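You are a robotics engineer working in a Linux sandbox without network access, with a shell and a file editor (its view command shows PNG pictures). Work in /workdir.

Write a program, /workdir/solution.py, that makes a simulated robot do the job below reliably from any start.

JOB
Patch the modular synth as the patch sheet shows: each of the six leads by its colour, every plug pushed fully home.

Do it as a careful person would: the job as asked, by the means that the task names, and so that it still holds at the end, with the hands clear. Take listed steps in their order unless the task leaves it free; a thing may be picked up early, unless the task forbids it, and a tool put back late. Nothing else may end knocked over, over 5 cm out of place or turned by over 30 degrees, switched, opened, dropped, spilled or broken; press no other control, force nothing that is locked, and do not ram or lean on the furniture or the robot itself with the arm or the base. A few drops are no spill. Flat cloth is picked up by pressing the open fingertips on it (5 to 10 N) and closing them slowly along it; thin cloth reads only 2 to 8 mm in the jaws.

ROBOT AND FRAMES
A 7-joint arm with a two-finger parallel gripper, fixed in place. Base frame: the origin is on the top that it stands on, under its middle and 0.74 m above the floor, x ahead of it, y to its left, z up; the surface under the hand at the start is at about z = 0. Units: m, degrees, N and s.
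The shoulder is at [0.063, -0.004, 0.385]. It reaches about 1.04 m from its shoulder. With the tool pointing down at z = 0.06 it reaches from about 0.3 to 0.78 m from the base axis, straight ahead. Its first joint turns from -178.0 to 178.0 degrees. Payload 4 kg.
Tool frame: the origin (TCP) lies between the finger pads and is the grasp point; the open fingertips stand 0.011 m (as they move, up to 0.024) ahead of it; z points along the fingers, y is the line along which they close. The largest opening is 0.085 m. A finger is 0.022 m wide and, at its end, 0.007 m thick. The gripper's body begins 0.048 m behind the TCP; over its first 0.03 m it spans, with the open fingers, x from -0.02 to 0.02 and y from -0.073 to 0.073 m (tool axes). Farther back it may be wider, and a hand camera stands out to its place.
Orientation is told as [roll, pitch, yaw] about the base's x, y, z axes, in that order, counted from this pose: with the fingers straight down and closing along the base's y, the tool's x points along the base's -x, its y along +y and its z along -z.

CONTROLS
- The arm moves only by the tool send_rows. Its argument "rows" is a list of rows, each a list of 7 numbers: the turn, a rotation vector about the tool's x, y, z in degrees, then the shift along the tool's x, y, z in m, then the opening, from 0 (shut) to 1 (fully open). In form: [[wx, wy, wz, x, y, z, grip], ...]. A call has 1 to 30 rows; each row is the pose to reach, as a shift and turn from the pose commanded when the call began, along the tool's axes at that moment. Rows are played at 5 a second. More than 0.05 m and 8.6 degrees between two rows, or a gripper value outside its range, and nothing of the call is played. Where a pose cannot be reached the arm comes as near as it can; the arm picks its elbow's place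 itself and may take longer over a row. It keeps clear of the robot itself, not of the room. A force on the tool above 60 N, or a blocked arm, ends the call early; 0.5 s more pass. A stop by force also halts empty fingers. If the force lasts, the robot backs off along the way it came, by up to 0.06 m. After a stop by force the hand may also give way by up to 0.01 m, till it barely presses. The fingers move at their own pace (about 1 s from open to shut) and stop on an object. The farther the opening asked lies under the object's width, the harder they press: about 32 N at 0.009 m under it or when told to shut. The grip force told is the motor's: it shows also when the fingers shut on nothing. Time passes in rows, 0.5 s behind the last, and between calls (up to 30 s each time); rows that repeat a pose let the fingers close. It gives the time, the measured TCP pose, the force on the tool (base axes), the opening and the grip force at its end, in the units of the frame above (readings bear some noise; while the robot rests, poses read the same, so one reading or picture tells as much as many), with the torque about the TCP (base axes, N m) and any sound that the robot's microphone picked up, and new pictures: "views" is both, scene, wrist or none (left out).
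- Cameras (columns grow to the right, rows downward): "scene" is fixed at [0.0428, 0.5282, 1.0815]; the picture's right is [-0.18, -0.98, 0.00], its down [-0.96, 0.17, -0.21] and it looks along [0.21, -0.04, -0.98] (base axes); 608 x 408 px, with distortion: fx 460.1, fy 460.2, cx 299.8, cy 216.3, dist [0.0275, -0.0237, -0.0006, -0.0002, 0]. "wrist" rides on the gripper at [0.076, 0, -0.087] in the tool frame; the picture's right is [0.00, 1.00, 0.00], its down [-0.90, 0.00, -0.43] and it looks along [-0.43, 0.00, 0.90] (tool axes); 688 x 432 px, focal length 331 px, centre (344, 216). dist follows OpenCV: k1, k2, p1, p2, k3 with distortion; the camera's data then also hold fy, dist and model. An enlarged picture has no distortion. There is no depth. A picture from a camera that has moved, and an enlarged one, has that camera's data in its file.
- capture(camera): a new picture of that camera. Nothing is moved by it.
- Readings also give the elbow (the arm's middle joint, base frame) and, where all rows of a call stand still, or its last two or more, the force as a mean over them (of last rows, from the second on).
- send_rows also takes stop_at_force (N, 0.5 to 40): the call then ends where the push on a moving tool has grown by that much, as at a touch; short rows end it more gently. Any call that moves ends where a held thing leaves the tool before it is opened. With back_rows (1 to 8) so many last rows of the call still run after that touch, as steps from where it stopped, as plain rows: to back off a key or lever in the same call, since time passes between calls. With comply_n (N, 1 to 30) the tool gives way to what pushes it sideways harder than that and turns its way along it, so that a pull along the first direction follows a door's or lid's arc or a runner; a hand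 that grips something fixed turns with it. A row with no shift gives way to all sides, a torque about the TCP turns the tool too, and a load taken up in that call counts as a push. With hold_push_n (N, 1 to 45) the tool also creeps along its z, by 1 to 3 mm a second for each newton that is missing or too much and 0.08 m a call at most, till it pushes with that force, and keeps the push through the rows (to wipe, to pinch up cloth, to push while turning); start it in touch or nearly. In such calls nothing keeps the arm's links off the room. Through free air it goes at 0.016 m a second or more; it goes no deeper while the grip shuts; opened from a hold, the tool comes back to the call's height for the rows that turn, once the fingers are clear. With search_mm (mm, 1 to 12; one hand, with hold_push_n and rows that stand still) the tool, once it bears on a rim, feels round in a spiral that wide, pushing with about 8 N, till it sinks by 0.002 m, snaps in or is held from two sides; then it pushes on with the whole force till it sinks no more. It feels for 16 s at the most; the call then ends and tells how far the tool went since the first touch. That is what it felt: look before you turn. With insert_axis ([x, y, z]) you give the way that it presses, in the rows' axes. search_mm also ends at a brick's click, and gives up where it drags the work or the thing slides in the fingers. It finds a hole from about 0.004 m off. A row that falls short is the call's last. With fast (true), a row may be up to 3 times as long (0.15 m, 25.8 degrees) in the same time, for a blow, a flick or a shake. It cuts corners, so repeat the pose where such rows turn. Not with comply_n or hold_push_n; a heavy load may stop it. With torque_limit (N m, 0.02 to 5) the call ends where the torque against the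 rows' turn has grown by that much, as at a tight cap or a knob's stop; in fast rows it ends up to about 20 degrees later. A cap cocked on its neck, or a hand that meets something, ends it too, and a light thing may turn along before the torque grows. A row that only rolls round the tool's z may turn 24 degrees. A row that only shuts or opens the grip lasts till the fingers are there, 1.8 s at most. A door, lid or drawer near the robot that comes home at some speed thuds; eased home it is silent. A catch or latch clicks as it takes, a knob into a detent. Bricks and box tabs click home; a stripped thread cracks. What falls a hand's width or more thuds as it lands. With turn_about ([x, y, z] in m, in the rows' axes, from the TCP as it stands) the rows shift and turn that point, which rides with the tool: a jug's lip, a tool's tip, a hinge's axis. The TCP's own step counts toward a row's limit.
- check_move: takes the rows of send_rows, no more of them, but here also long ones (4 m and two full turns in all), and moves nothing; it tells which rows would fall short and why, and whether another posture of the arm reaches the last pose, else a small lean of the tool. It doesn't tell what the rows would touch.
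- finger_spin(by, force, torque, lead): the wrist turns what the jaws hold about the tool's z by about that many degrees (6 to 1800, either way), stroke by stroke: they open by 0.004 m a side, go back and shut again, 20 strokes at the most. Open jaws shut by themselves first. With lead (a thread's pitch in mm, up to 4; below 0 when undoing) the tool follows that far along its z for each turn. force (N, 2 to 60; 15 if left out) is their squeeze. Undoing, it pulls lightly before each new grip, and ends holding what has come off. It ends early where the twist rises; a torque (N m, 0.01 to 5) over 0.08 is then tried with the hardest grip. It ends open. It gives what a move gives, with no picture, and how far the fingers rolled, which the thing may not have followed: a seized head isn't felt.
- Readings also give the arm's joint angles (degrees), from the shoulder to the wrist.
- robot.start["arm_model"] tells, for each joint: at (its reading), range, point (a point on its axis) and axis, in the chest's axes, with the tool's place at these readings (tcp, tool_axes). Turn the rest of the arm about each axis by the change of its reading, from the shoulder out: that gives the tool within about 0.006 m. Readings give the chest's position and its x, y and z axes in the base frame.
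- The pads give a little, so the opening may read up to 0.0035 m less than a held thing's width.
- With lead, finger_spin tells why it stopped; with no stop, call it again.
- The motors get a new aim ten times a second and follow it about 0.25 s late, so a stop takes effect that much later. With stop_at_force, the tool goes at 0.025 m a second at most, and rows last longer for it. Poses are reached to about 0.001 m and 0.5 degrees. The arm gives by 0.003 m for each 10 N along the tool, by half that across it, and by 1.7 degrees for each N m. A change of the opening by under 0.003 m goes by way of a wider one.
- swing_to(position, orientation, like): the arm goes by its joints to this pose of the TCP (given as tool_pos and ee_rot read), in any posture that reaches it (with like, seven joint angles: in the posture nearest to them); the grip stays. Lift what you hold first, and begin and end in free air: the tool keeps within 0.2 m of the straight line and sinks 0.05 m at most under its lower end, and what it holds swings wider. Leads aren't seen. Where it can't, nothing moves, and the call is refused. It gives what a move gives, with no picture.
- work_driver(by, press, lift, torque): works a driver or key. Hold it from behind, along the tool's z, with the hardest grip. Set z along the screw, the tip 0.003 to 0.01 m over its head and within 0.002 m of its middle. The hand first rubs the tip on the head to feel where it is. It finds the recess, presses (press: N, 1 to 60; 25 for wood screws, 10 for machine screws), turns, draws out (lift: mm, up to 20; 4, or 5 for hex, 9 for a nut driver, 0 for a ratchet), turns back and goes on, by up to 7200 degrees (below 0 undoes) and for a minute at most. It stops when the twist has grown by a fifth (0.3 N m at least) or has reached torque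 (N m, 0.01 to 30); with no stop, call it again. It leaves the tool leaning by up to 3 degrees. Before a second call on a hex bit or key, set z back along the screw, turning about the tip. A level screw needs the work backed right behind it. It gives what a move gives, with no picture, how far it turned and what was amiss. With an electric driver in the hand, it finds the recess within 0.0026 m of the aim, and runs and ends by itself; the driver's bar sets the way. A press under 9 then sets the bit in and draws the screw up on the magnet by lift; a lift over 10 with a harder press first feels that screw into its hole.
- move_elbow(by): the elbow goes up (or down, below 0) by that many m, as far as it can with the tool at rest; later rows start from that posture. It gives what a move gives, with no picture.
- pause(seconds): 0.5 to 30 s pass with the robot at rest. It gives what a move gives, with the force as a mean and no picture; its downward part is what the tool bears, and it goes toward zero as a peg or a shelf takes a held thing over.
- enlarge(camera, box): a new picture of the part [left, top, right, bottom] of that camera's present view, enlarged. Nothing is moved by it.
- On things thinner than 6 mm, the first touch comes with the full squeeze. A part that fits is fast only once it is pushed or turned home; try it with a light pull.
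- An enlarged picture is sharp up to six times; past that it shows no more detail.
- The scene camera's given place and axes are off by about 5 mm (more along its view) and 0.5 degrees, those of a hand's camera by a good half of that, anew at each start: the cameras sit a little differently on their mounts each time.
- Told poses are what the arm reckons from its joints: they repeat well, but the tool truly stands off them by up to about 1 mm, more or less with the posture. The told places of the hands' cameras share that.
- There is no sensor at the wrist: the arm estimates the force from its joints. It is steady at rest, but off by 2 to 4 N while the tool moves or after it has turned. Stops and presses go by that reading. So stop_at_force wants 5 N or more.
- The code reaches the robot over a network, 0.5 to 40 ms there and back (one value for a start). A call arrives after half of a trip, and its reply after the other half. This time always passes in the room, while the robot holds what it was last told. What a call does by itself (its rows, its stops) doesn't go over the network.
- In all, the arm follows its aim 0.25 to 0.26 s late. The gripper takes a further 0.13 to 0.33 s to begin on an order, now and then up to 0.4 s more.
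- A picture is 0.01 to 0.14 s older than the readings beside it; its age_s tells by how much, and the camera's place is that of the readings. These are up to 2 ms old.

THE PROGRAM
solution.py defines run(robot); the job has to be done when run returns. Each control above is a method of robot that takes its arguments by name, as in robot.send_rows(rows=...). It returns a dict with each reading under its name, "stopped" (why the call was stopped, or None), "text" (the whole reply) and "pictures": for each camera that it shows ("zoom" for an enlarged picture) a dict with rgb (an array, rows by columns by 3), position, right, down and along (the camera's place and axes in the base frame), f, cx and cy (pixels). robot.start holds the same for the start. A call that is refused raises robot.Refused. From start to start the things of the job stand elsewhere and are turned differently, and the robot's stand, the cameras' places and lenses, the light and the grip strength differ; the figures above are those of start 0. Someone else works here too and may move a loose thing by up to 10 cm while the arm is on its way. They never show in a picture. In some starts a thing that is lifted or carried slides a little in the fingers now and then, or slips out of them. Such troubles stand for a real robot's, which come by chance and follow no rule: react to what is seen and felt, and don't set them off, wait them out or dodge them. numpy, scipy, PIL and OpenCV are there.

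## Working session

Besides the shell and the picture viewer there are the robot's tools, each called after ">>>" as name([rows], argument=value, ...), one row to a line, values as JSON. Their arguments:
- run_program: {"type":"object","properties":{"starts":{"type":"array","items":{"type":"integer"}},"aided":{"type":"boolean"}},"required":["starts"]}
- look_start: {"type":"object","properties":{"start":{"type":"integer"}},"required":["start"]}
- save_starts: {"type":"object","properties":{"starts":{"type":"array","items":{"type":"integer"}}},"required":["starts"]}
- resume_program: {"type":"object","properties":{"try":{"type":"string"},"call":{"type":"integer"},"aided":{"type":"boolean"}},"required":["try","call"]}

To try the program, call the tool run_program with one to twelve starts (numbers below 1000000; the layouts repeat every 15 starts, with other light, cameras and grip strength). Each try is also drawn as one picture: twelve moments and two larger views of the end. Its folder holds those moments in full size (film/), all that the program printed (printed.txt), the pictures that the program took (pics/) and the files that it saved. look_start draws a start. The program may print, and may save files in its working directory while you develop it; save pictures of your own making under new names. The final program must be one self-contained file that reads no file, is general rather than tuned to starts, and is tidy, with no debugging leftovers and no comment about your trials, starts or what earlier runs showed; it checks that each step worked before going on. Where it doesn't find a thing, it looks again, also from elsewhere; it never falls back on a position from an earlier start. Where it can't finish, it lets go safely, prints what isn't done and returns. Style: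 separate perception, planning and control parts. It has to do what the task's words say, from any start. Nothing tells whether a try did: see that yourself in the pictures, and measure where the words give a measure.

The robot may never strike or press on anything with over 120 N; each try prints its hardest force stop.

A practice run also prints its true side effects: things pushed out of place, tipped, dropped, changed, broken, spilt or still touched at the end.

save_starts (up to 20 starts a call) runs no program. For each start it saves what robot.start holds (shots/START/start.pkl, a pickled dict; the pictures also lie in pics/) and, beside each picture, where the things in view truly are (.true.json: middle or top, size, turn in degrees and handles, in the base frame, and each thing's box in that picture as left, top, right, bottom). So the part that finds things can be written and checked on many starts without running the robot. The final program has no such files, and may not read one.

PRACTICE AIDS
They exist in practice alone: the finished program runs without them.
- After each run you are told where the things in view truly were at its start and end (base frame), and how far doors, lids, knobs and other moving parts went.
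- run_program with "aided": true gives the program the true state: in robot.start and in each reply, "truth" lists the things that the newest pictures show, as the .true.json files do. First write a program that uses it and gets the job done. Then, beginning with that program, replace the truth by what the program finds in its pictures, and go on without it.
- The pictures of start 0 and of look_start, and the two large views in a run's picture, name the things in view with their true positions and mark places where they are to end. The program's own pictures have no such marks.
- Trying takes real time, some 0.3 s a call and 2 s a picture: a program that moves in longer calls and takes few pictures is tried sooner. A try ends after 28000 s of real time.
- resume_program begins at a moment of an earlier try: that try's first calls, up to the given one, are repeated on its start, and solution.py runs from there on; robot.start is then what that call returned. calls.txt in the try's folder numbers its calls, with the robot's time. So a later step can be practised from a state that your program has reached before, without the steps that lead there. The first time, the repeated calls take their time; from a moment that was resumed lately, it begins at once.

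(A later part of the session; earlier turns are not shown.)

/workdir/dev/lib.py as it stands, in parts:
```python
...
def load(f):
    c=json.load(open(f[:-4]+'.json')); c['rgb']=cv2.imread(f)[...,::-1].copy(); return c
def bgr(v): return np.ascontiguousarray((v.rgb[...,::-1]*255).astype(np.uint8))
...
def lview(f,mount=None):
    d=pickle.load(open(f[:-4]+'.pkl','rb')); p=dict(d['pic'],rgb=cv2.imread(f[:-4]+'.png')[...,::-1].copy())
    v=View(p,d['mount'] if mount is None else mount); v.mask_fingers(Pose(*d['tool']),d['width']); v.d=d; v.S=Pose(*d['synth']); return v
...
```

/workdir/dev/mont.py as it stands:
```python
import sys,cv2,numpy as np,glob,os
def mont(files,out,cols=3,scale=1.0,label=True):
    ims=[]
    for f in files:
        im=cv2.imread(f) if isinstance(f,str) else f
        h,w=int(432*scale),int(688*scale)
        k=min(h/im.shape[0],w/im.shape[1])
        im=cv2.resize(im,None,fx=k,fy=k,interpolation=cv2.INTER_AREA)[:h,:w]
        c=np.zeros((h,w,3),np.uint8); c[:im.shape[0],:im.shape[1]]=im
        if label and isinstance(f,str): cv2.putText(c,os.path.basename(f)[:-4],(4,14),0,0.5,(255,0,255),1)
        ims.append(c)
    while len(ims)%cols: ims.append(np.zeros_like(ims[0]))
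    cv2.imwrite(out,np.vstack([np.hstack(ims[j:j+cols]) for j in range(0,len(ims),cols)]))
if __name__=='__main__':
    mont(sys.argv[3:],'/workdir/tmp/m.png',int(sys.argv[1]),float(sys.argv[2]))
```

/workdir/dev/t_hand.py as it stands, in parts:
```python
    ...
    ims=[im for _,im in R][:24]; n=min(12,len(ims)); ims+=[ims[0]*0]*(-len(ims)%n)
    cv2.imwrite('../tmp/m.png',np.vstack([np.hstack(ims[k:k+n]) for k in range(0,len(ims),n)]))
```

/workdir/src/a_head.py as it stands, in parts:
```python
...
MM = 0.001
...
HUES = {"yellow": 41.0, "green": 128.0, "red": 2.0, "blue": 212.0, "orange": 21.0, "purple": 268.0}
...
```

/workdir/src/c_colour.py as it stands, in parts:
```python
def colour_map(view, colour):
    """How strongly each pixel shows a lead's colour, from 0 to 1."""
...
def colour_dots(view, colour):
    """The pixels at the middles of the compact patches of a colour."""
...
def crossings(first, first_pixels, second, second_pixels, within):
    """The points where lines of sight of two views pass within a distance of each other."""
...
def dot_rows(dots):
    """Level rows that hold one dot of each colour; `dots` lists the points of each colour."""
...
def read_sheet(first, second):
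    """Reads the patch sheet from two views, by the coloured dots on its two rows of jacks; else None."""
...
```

View /workdir/tmp/m.png

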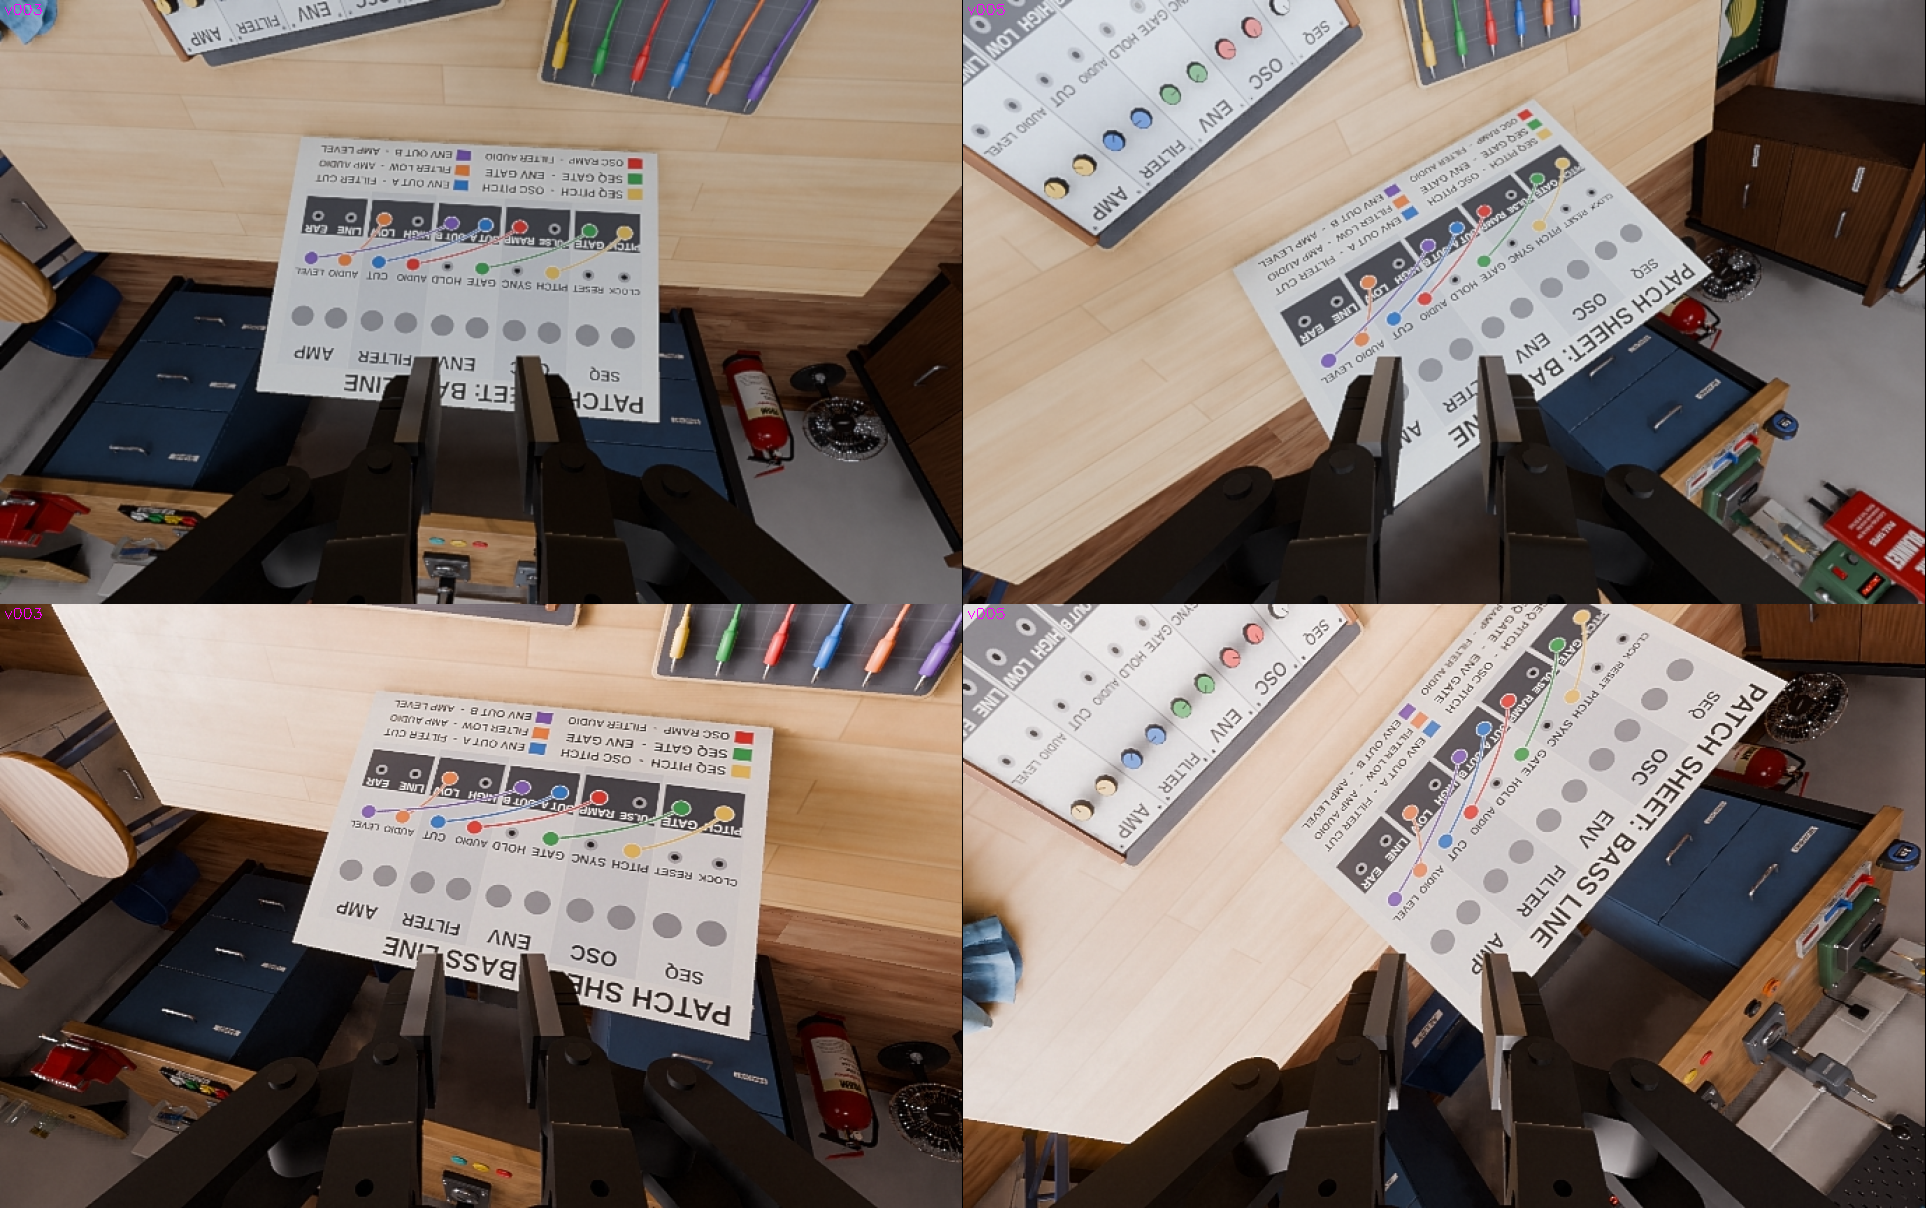

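```bash
cd /workdir/dev && cat > t_sheet.py <<'E'
from lib import *
a,b=[lview(f'../runs/{sys.argv[1]}/v{int(k):03d}.pkl') for k in sys.argv[2:4]]
ims=[]
for v in (a,b):
    im=cv2.resize(bgr(v),None,fx=2,fy=2)
    for c in HUES:
        for p in colour_dots(v,c): cv2.putText(im,c[0],tuple((p*2+[-4,4]).astype(int).tolist()),0,0.5,(255,255,255),2); cv2.putText(im,c[0],tuple((p*2+[-4,4]).astype(int).tolist()),0,0.5,(0,0,0),1)
    ims.append(im)
cv2.imwrite('../tmp/m.png',np.vstack(ims))
dots=[crossings(a, colour_dots(a, c), b, colour_dots(b, c), 9 * MM) for c in HUES]
dots = [points[(points[:, 2] > 0.03) & (points[:, 2] < 0.35)] for points in dots]
for c,d in zip(HUES,dots): print(c,d.round(3).tolist())
R=dot_rows(dots); print(len(R)); 
for r in R: print(r.round(3).tolist())
print(read_sheet(a,b))
E
python t_sheet.py 011_start2 3 5
```

```text
yellow [[0.369, 0.105, 0.123], [0.383, 0.068, 0.071], [0.379, 0.094, 0.07], [0.563, 0.518, 0.048], [0.395, 0.435, 0.338], [0.585, 0.507, 0.09], [0.611, 0.43, 0.134]]
green [[0.552, 0.518, 0.033], [0.585, 0.469, 0.091], [0.611, 0.353, 0.135]]
red [[0.585, 0.391, 0.091], [0.611, 0.276, 0.135]]
blue [[0.562, 0.32, 0.05], [0.585, 0.352, 0.092], [0.61, 0.237, 0.136]]
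orange [[0.553, 0.321, 0.033], [0.585, 0.237, 0.092], [0.638, 0.901, 0.075], [0.437, 0.472, 0.333], [0.633, 0.568, 0.146]]
purple [[0.369, 0.358, 0.313], [0.586, 0.314, 0.091], [0.61, 0.16, 0.137]]
1
[[0.585, 0.507, 0.09], [0.585, 0.469, 0.091], [0.585, 0.391, 0.091], [0.585, 0.352, 0.092], [0.585, 0.237, 0.092], [0.586, 0.314, 0.091]]
None
```

View /workdir/tmp/m.png

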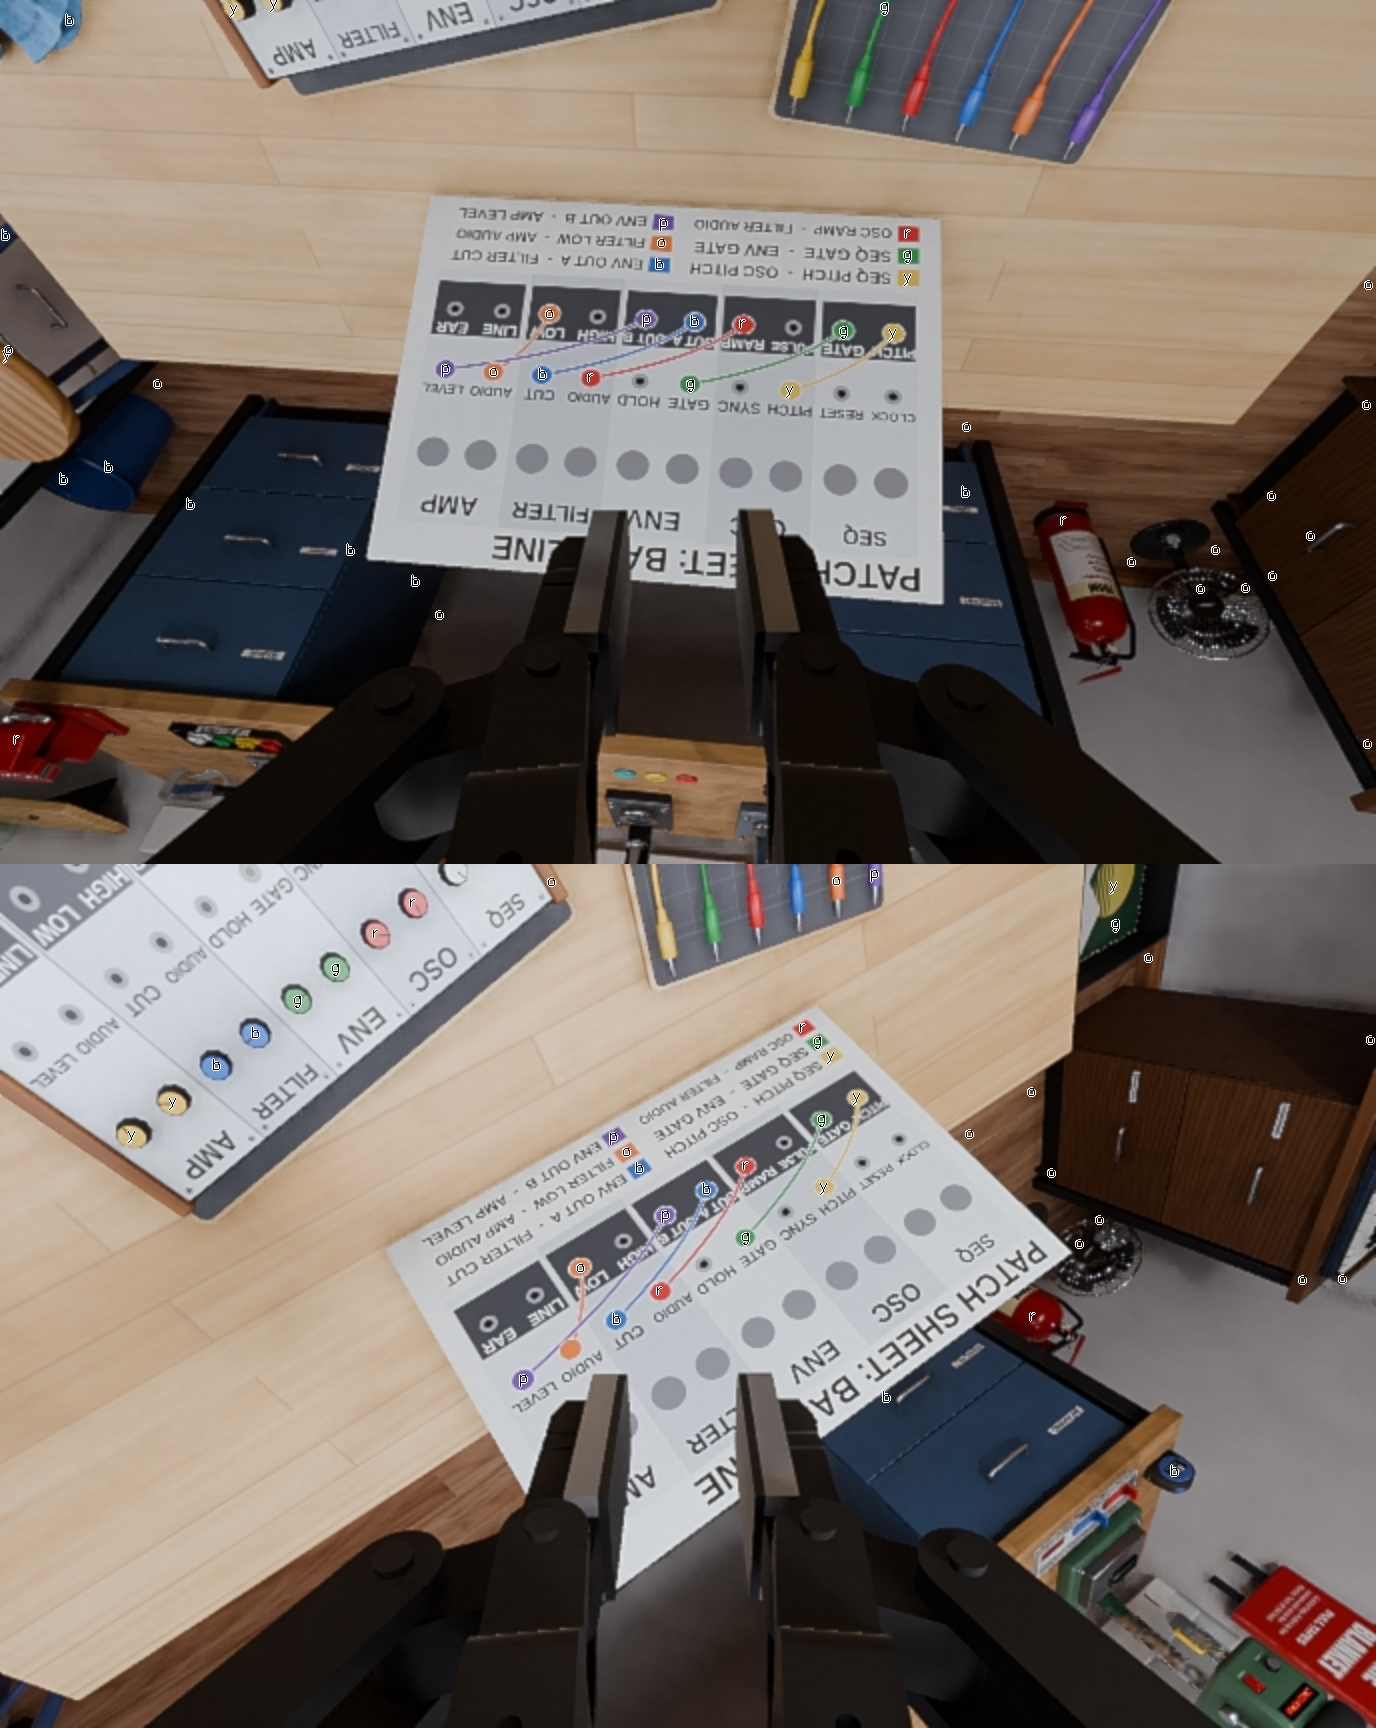

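```bash
cd /workdir/dev && python - <<'E'
from lib import *
v=lview('../runs/011_start2/v005.pkl')
x,y=285,243
print(v.visible[y-8:y+9:2,x-8:x+9:2]); m=colour_map(v,'orange'); np.set_printoptions(precision=2)
print(m[y-8:y+9,x-8:x+9])
print(cv2.cvtColor(v.rgb,cv2.COLOR_RGB2HSV)[y,x])
s=cv2.morphologyEx(m*v.visible, cv2.MORPH_OPEN, cv2.getStructuringElement(cv2.MORPH_ELLIPSE, (5, 5)))
s2=cv2.morphologyEx(s, cv2.MORPH_TOPHAT, np.ones((25, 25)));print(s2[y-8:y+9,x-8:x+9])
E
```

```text
[[1. 1. 1. 1. 1. 1. 1. 1. 1.]
 [1. 1. 1. 1. 1. 1. 1. 1. 1.]
 [1. 1. 1. 1. 1. 1. 1. 1. 1.]
 [0. 0. 0. 0. 0. 0. 0. 0. 0.]
 [0. 0. 0. 0. 0. 0. 0. 0. 0.]
 [0. 0. 0. 0. 0. 0. 0. 0. 0.]
 [0. 0. 0. 0. 0. 0. 0. 0. 0.]
 [0. 0. 0. 0. 0. 0. 0. 0. 0.]
 [0. 0. 0. 0. 0. 0. 0. 0. 0.]]
[[0.   0.   0.   0.   0.   0.   0.   0.   0.   0.   0.   0.   0.   0.   0.   0.   0.  ]
 [0.   0.   0.   0.   0.   0.   0.   0.   0.   0.   0.   0.04 0.   0.   0.   0.   0.  ]
 [0.   0.   0.   0.   0.   0.   0.   0.   0.   0.07 0.15 0.12 0.03 0.   0.   0.   0.  ]
 [0.   0.   0.   0.   0.   0.   0.02 0.19 0.3  0.33 0.32 0.24 0.12 0.   0.   0.   0.  ]
 [0.   0.   0.   0.   0.   0.2  0.37 0.44 0.47 0.47 0.45 0.37 0.23 0.08 0.   0.   0.  ]
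 [0.   0.   0.   0.   0.22 0.41 0.48 0.51 0.52 0.52 0.5  0.46 0.33 0.16 0.01 0.   0.  ]
 [0.   0.   0.   0.06 0.38 0.48 0.52 0.53 0.53 0.53 0.52 0.49 0.39 0.22 0.05 0.   0.  ]
 [0.   0.   0.   0.23 0.44 0.51 0.53 0.54 0.54 0.53 0.52 0.49 0.39 0.22 0.06 0.   0.  ]
 [0.   0.   0.   0.29 0.46 0.52 0.53 0.54 0.54 0.53 0.51 0.47 0.35 0.17 0.01 0.   0.  ]
 [0.   0.   0.01 0.27 0.43 0.5  0.52 0.53 0.53 0.51 0.48 0.41 0.26 0.09 0.   0.   0.  ]
 [0.   0.   0.01 0.2  0.36 0.45 0.49 0.51 0.5  0.47 0.41 0.29 0.14 0.   0.   0.   0.  ]
 [0.   0.   0.   0.1  0.23 0.33 0.4  0.43 0.41 0.35 0.26 0.14 0.02 0.   0.   0.   0.  ]
 [0.   0.   0.   0.   0.06 0.16 0.23 0.26 0.24 0.17 0.09 0.01 0.   0.   0.   0.   0.  ]
 [0.   0.   0.   0.   0.   0.   0.04 0.07 0.06 0.01 0.   0.   0.   0.   0.   0.   0.  ]
 [0.   0.   0.   0.   0.   0.   0.   0.   0.   0.   0.   0.   0.   0.   0.   0.   0.  ]
 [0.   0.   0.   0.   0.   0.   0.   0.   0.   0.   0.   0.   0.   0.   0.   0.   0.  ]
 [0.   0.   0.   0.   0.   0.   0.   0.   0.   0.   0.   0.   0.   0.   0.   0.   0.  ]]
[21.77  0.57  0.85]
[[0. 0. 0. 0. 0. 0. 0. 0. 0. 0. 0. 0. 0. 0. 0. 0. 0.]
 [0. 0. 0. 0. 0. 0. 0. 0. 0. 0. 0. 0. 0. 0. 0. 0. 0.]
 [0. 0. 0. 0. 0. 0. 0. 0. 0. 0. 0. 0. 0. 0. 0. 0. 0.]
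 [0. 0. 0. 0. 0. 0. 0. 0. 0. 0. 0. 0. 0. 0. 0. 0. 0.]
 [0. 0. 0. 0. 0. 0. 0. 0. 0. 0. 0. 0. 0. 0. 0. 0. 0.]
 [0. 0. 0. 0. 0. 0. 0. 0. 0. 0. 0. 0. 0. 0. 0. 0. 0.]
 [0. 0. 0. 0. 0. 0. 0. 0. 0. 0. 0. 0. 0. 0. 0. 0. 0.]
 [0. 0. 0. 0. 0. 0. 0. 0. 0. 0. 0. 0. 0. 0. 0. 0. 0.]
 [0. 0. 0. 0. 0. 0. 0. 0. 0. 0. 0. 0. 0. 0. 0. 0. 0.]
 [0. 0. 0. 0. 0. 0. 0. 0. 0. 0. 0. 0. 0. 0. 0. 0. 0.]
 [0. 0. 0. 0. 0. 0. 0. 0. 0. 0. 0. 0. 0. 0. 0. 0. 0.]
 [0. 0. 0. 0. 0. 0. 0. 0. 0. 0. 0. 0. 0. 0. 0. 0. 0.]
 [0. 0. 0. 0. 0. 0. 0. 0. 0. 0. 0. 0. 0. 0. 0. 0. 0.]
 [0. 0. 0. 0. 0. 0. 0. 0. 0. 0. 0. 0. 0. 0. 0. 0. 0.]
 [0. 0. 0. 0. 0. 0. 0. 0. 0. 0. 0. 0. 0. 0. 0. 0. 0.]
 [0. 0. 0. 0. 0. 0. 0. 0. 0. 0. 0. 0. 0. 0. 0. 0. 0.]
 [0. 0. 0. 0. 0. 0. 0. 0. 0. 0. 0. 0. 0. 0. 0. 0. 0.]]
```

```bash
cd /workdir && python - <<'E'
import json,glob
for s in (0,3,9):
  for f in glob.glob(f'shots/{s}/pics/*scene.true.json'):
    d=json.load(open(f)); print(s,d.keys())
    for t in d['things']:
        if 'plug' not in t['name']: print('  ',str(t)[:250])
E
cat runs/011_start0/printed.txt; tail -5 runs/011_start0/calls.txt | cut -c1-300
```

```text
0 dict_keys(['time_s', 'things'])
   {'name': 'yellow patch lead', 'centre': [0.293, 0.401, 0.012], 'corners': [[0.182, 0.415, 0.015], [0.182, 0.415, 0.015], [0.404, 0.387, 0.015], [0.404, 0.387, 0.015]], 'top_z': 0.015, 'box': [328, 155, 338, 244]}
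   {'name': 'green patch lead', 'centre': [0.298, 0.44, 0.012], 'corners': [[0.187, 0.454, 0.015], [0.187, 0.454, 0.015], [0.409, 0.427, 0.015], [0.409, 0.427, 0.015]], 'top_z': 0.015, 'box': [312, 156, 321, 245]}
   {'name': 'red patch lead', 'centre': [0.303, 0.48, 0.012], 'corners': [[0.192, 0.494, 0.015], [0.192, 0.494, 0.015], [0.414, 0.466, 0.015], [0.414, 0.466, 0.015]], 'top_z': 0.015, 'box': [296, 156, 304, 246]}
   {'name': 'blue patch lead', 'centre': [0.308, 0.52, 0.012], 'corners': [[0.197, 0.534, 0.015], [0.197, 0.534, 0.015], [0.419, 0.506, 0.015], [0.419, 0.506, 0.015]], 'top_z': 0.015, 'box': [280, 157, 287, 247]}
   {'name': 'orange patch lead', 'centre': [0.313, 0.56, 0.012], 'corners': [[0.202, 0.573, 0.015], [0.202, 0.573, 0.015], [0.424, 0.546, 0.015], [0.424, 0.546, 0.015]], 'top_z': 0.015, 'box': [263, 158, 270, 247]}
   {'name': 'purple patch lead', 'centre': [0.318, 0.599, 0.012], 'corners': [[0.207, 0.613, 0.015], [0.207, 0.613, 0.015], [0.429, 0.585, 0.015], [0.429, 0.585, 0.015]], 'top_z': 0.015, 'box': [247, 159, 253, 248]}
3 dict_keys(['time_s', 'things'])
   {'name': 'yellow patch lead', 'centre': [0.52, 0.107, 0.012], 'corners': [[0.458, 0.201, 0.015], [0.458, 0.201, 0.015], [0.582, 0.014, 0.015], [0.582, 0.014, 0.015]], 'top_z': 0.015, 'box': [296, 178, 355, 242]}
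   {'name': 'green patch lead', 'centre': [0.553, 0.129, 0.012], 'corners': [[0.491, 0.223, 0.015], [0.491, 0.223, 0.015], [0.615, 0.036, 0.015], [0.615, 0.036, 0.015]], 'top_z': 0.015, 'box': [284, 167, 344, 231]}
   {'name': 'red patch lead', 'centre': [0.587, 0.152, 0.012], 'corners': [[0.525, 0.245, 0.015], [0.525, 0.245, 0.015], [0.649, 0.058, 0.015], [0.649, 0.058, 0.015]], 'top_z': 0.015, 'box': [272, 157, 332, 220]}
   {'name': 'blue patch lead', 'centre': [0.62, 0.174, 0.012], 'corners': [[0.558, 0.267, 0.015], [0.558, 0.267, 0.015], [0.682, 0.081, 0.015], [0.682, 0.081, 0.015]], 'top_z': 0.015, 'box': [261, 148, 320, 210]}
   {'name': 'orange patch lead', 'centre': [0.653, 0.196, 0.012], 'corners': [[0.591, 0.289, 0.015], [0.591, 0.289, 0.015], [0.715, 0.103, 0.015], [0.715, 0.103, 0.015]], 'top_z': 0.015, 'box': [249, 138, 309, 199]}
   {'name': 'purple patch lead', 'centre': [0.687, 0.218, 0.012], 'corners': [[0.625, 0.311, 0.015], [0.625, 0.311, 0.015], [0.749, 0.125, 0.015], [0.749, 0.125, 0.015]], 'top_z': 0.015, 'box': [238, 128, 297, 189]}
9 dict_keys(['time_s', 'things'])
   {'name': 'yellow patch lead', 'centre': [0.491, -0.286, 0.012], 'corners': [[0.523, -0.393, 0.015], [0.458, -0.179, 0.015], [0.458, -0.179, 0.015], [0.523, -0.393, 0.015]], 'top_z': 0.015, 'box': [250, 184, 318, 210]}
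   {'name': 'green patch lead', 'centre': [0.529, -0.274, 0.012], 'corners': [[0.561, -0.381, 0.015], [0.496, -0.167, 0.015], [0.496, -0.167, 0.015], [0.561, -0.381, 0.015]], 'top_z': 0.015, 'box': [245, 196, 313, 223]}
   {'name': 'red patch lead', 'centre': [0.567, -0.263, 0.012], 'corners': [[0.6, -0.37, 0.015], [0.535, -0.156, 0.015], [0.535, -0.156, 0.015], [0.6, -0.37, 0.015]], 'top_z': 0.015, 'box': [239, 208, 308, 236]}
   {'name': 'blue patch lead', 'centre': [0.606, -0.251, 0.012], 'corners': [[0.638, -0.358, 0.015], [0.573, -0.144, 0.015], [0.573, -0.144, 0.015], [0.638, -0.358, 0.015]], 'top_z': 0.015, 'box': [234, 220, 303, 248]}
   {'name': 'orange patch lead', 'centre': [0.644, -0.239, 0.012], 'corners': [[0.676, -0.347, 0.015], [0.611, -0.132, 0.015], [0.611, -0.132, 0.015], [0.676, -0.347, 0.015]], 'top_z': 0.015, 'box': [228, 231, 298, 261]}
   {'name': 'purple patch lead', 'centre': [0.682, -0.228, 0.012], 'corners': [[0.715, -0.335, 0.015], [0.65, -0.121, 0.015], [0.65, -0.121, 0.015], [0.715, -0.335, 0.015]], 'top_z': 0.015, 'box': [222, 244, 293, 274]}
Setback: no orange plug can be picked up
Setback: the orange plug needs another posture
Traceback (most recent call last):
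  File "solution.py", line 1410, in run
    j.patch_lead(c)
    ~~~~~~~~~~~~^^^
  File "solution.py", line 1365, in g
    try: r=f(*a,**k)
           ~^^^^^^^^
  File "solution.py", line 1301, in patch_lead
    self.move_plug(colour, free[0], anchors[0] if anchors else None)
    ~~~~~~~~~~~~~~^^^^^^^^^^^^^^^^^^^^^^^^^^^^^^^^^^^^^^^^^^^^^^^^^^
  File "solution.py", line 1365, in g
    try: r=f(*a,**k)
           ~^^^^^^^^
  File "solution.py", line 1289, in move_plug
    self.insert(colour, held, delivery, lean)
    ~~~~~~~~~~~^^^^^^^^^^^^^^^^^^^^^^^^^^^^^^
  File "solution.py", line 1365, in g
    try: r=f(*a,**k)
           ~^^^^^^^^
  File "solution.py", line 1260, in insert
    raise RuntimeError(f"no snap {depth}")
RuntimeError: no snap 0.008911538003909501
105 198.9 s enlarge
106 204.0 s send_rows
107 204.0 s enlarge
108 205.2 s send_rows
109 222.6 s send_rows
```

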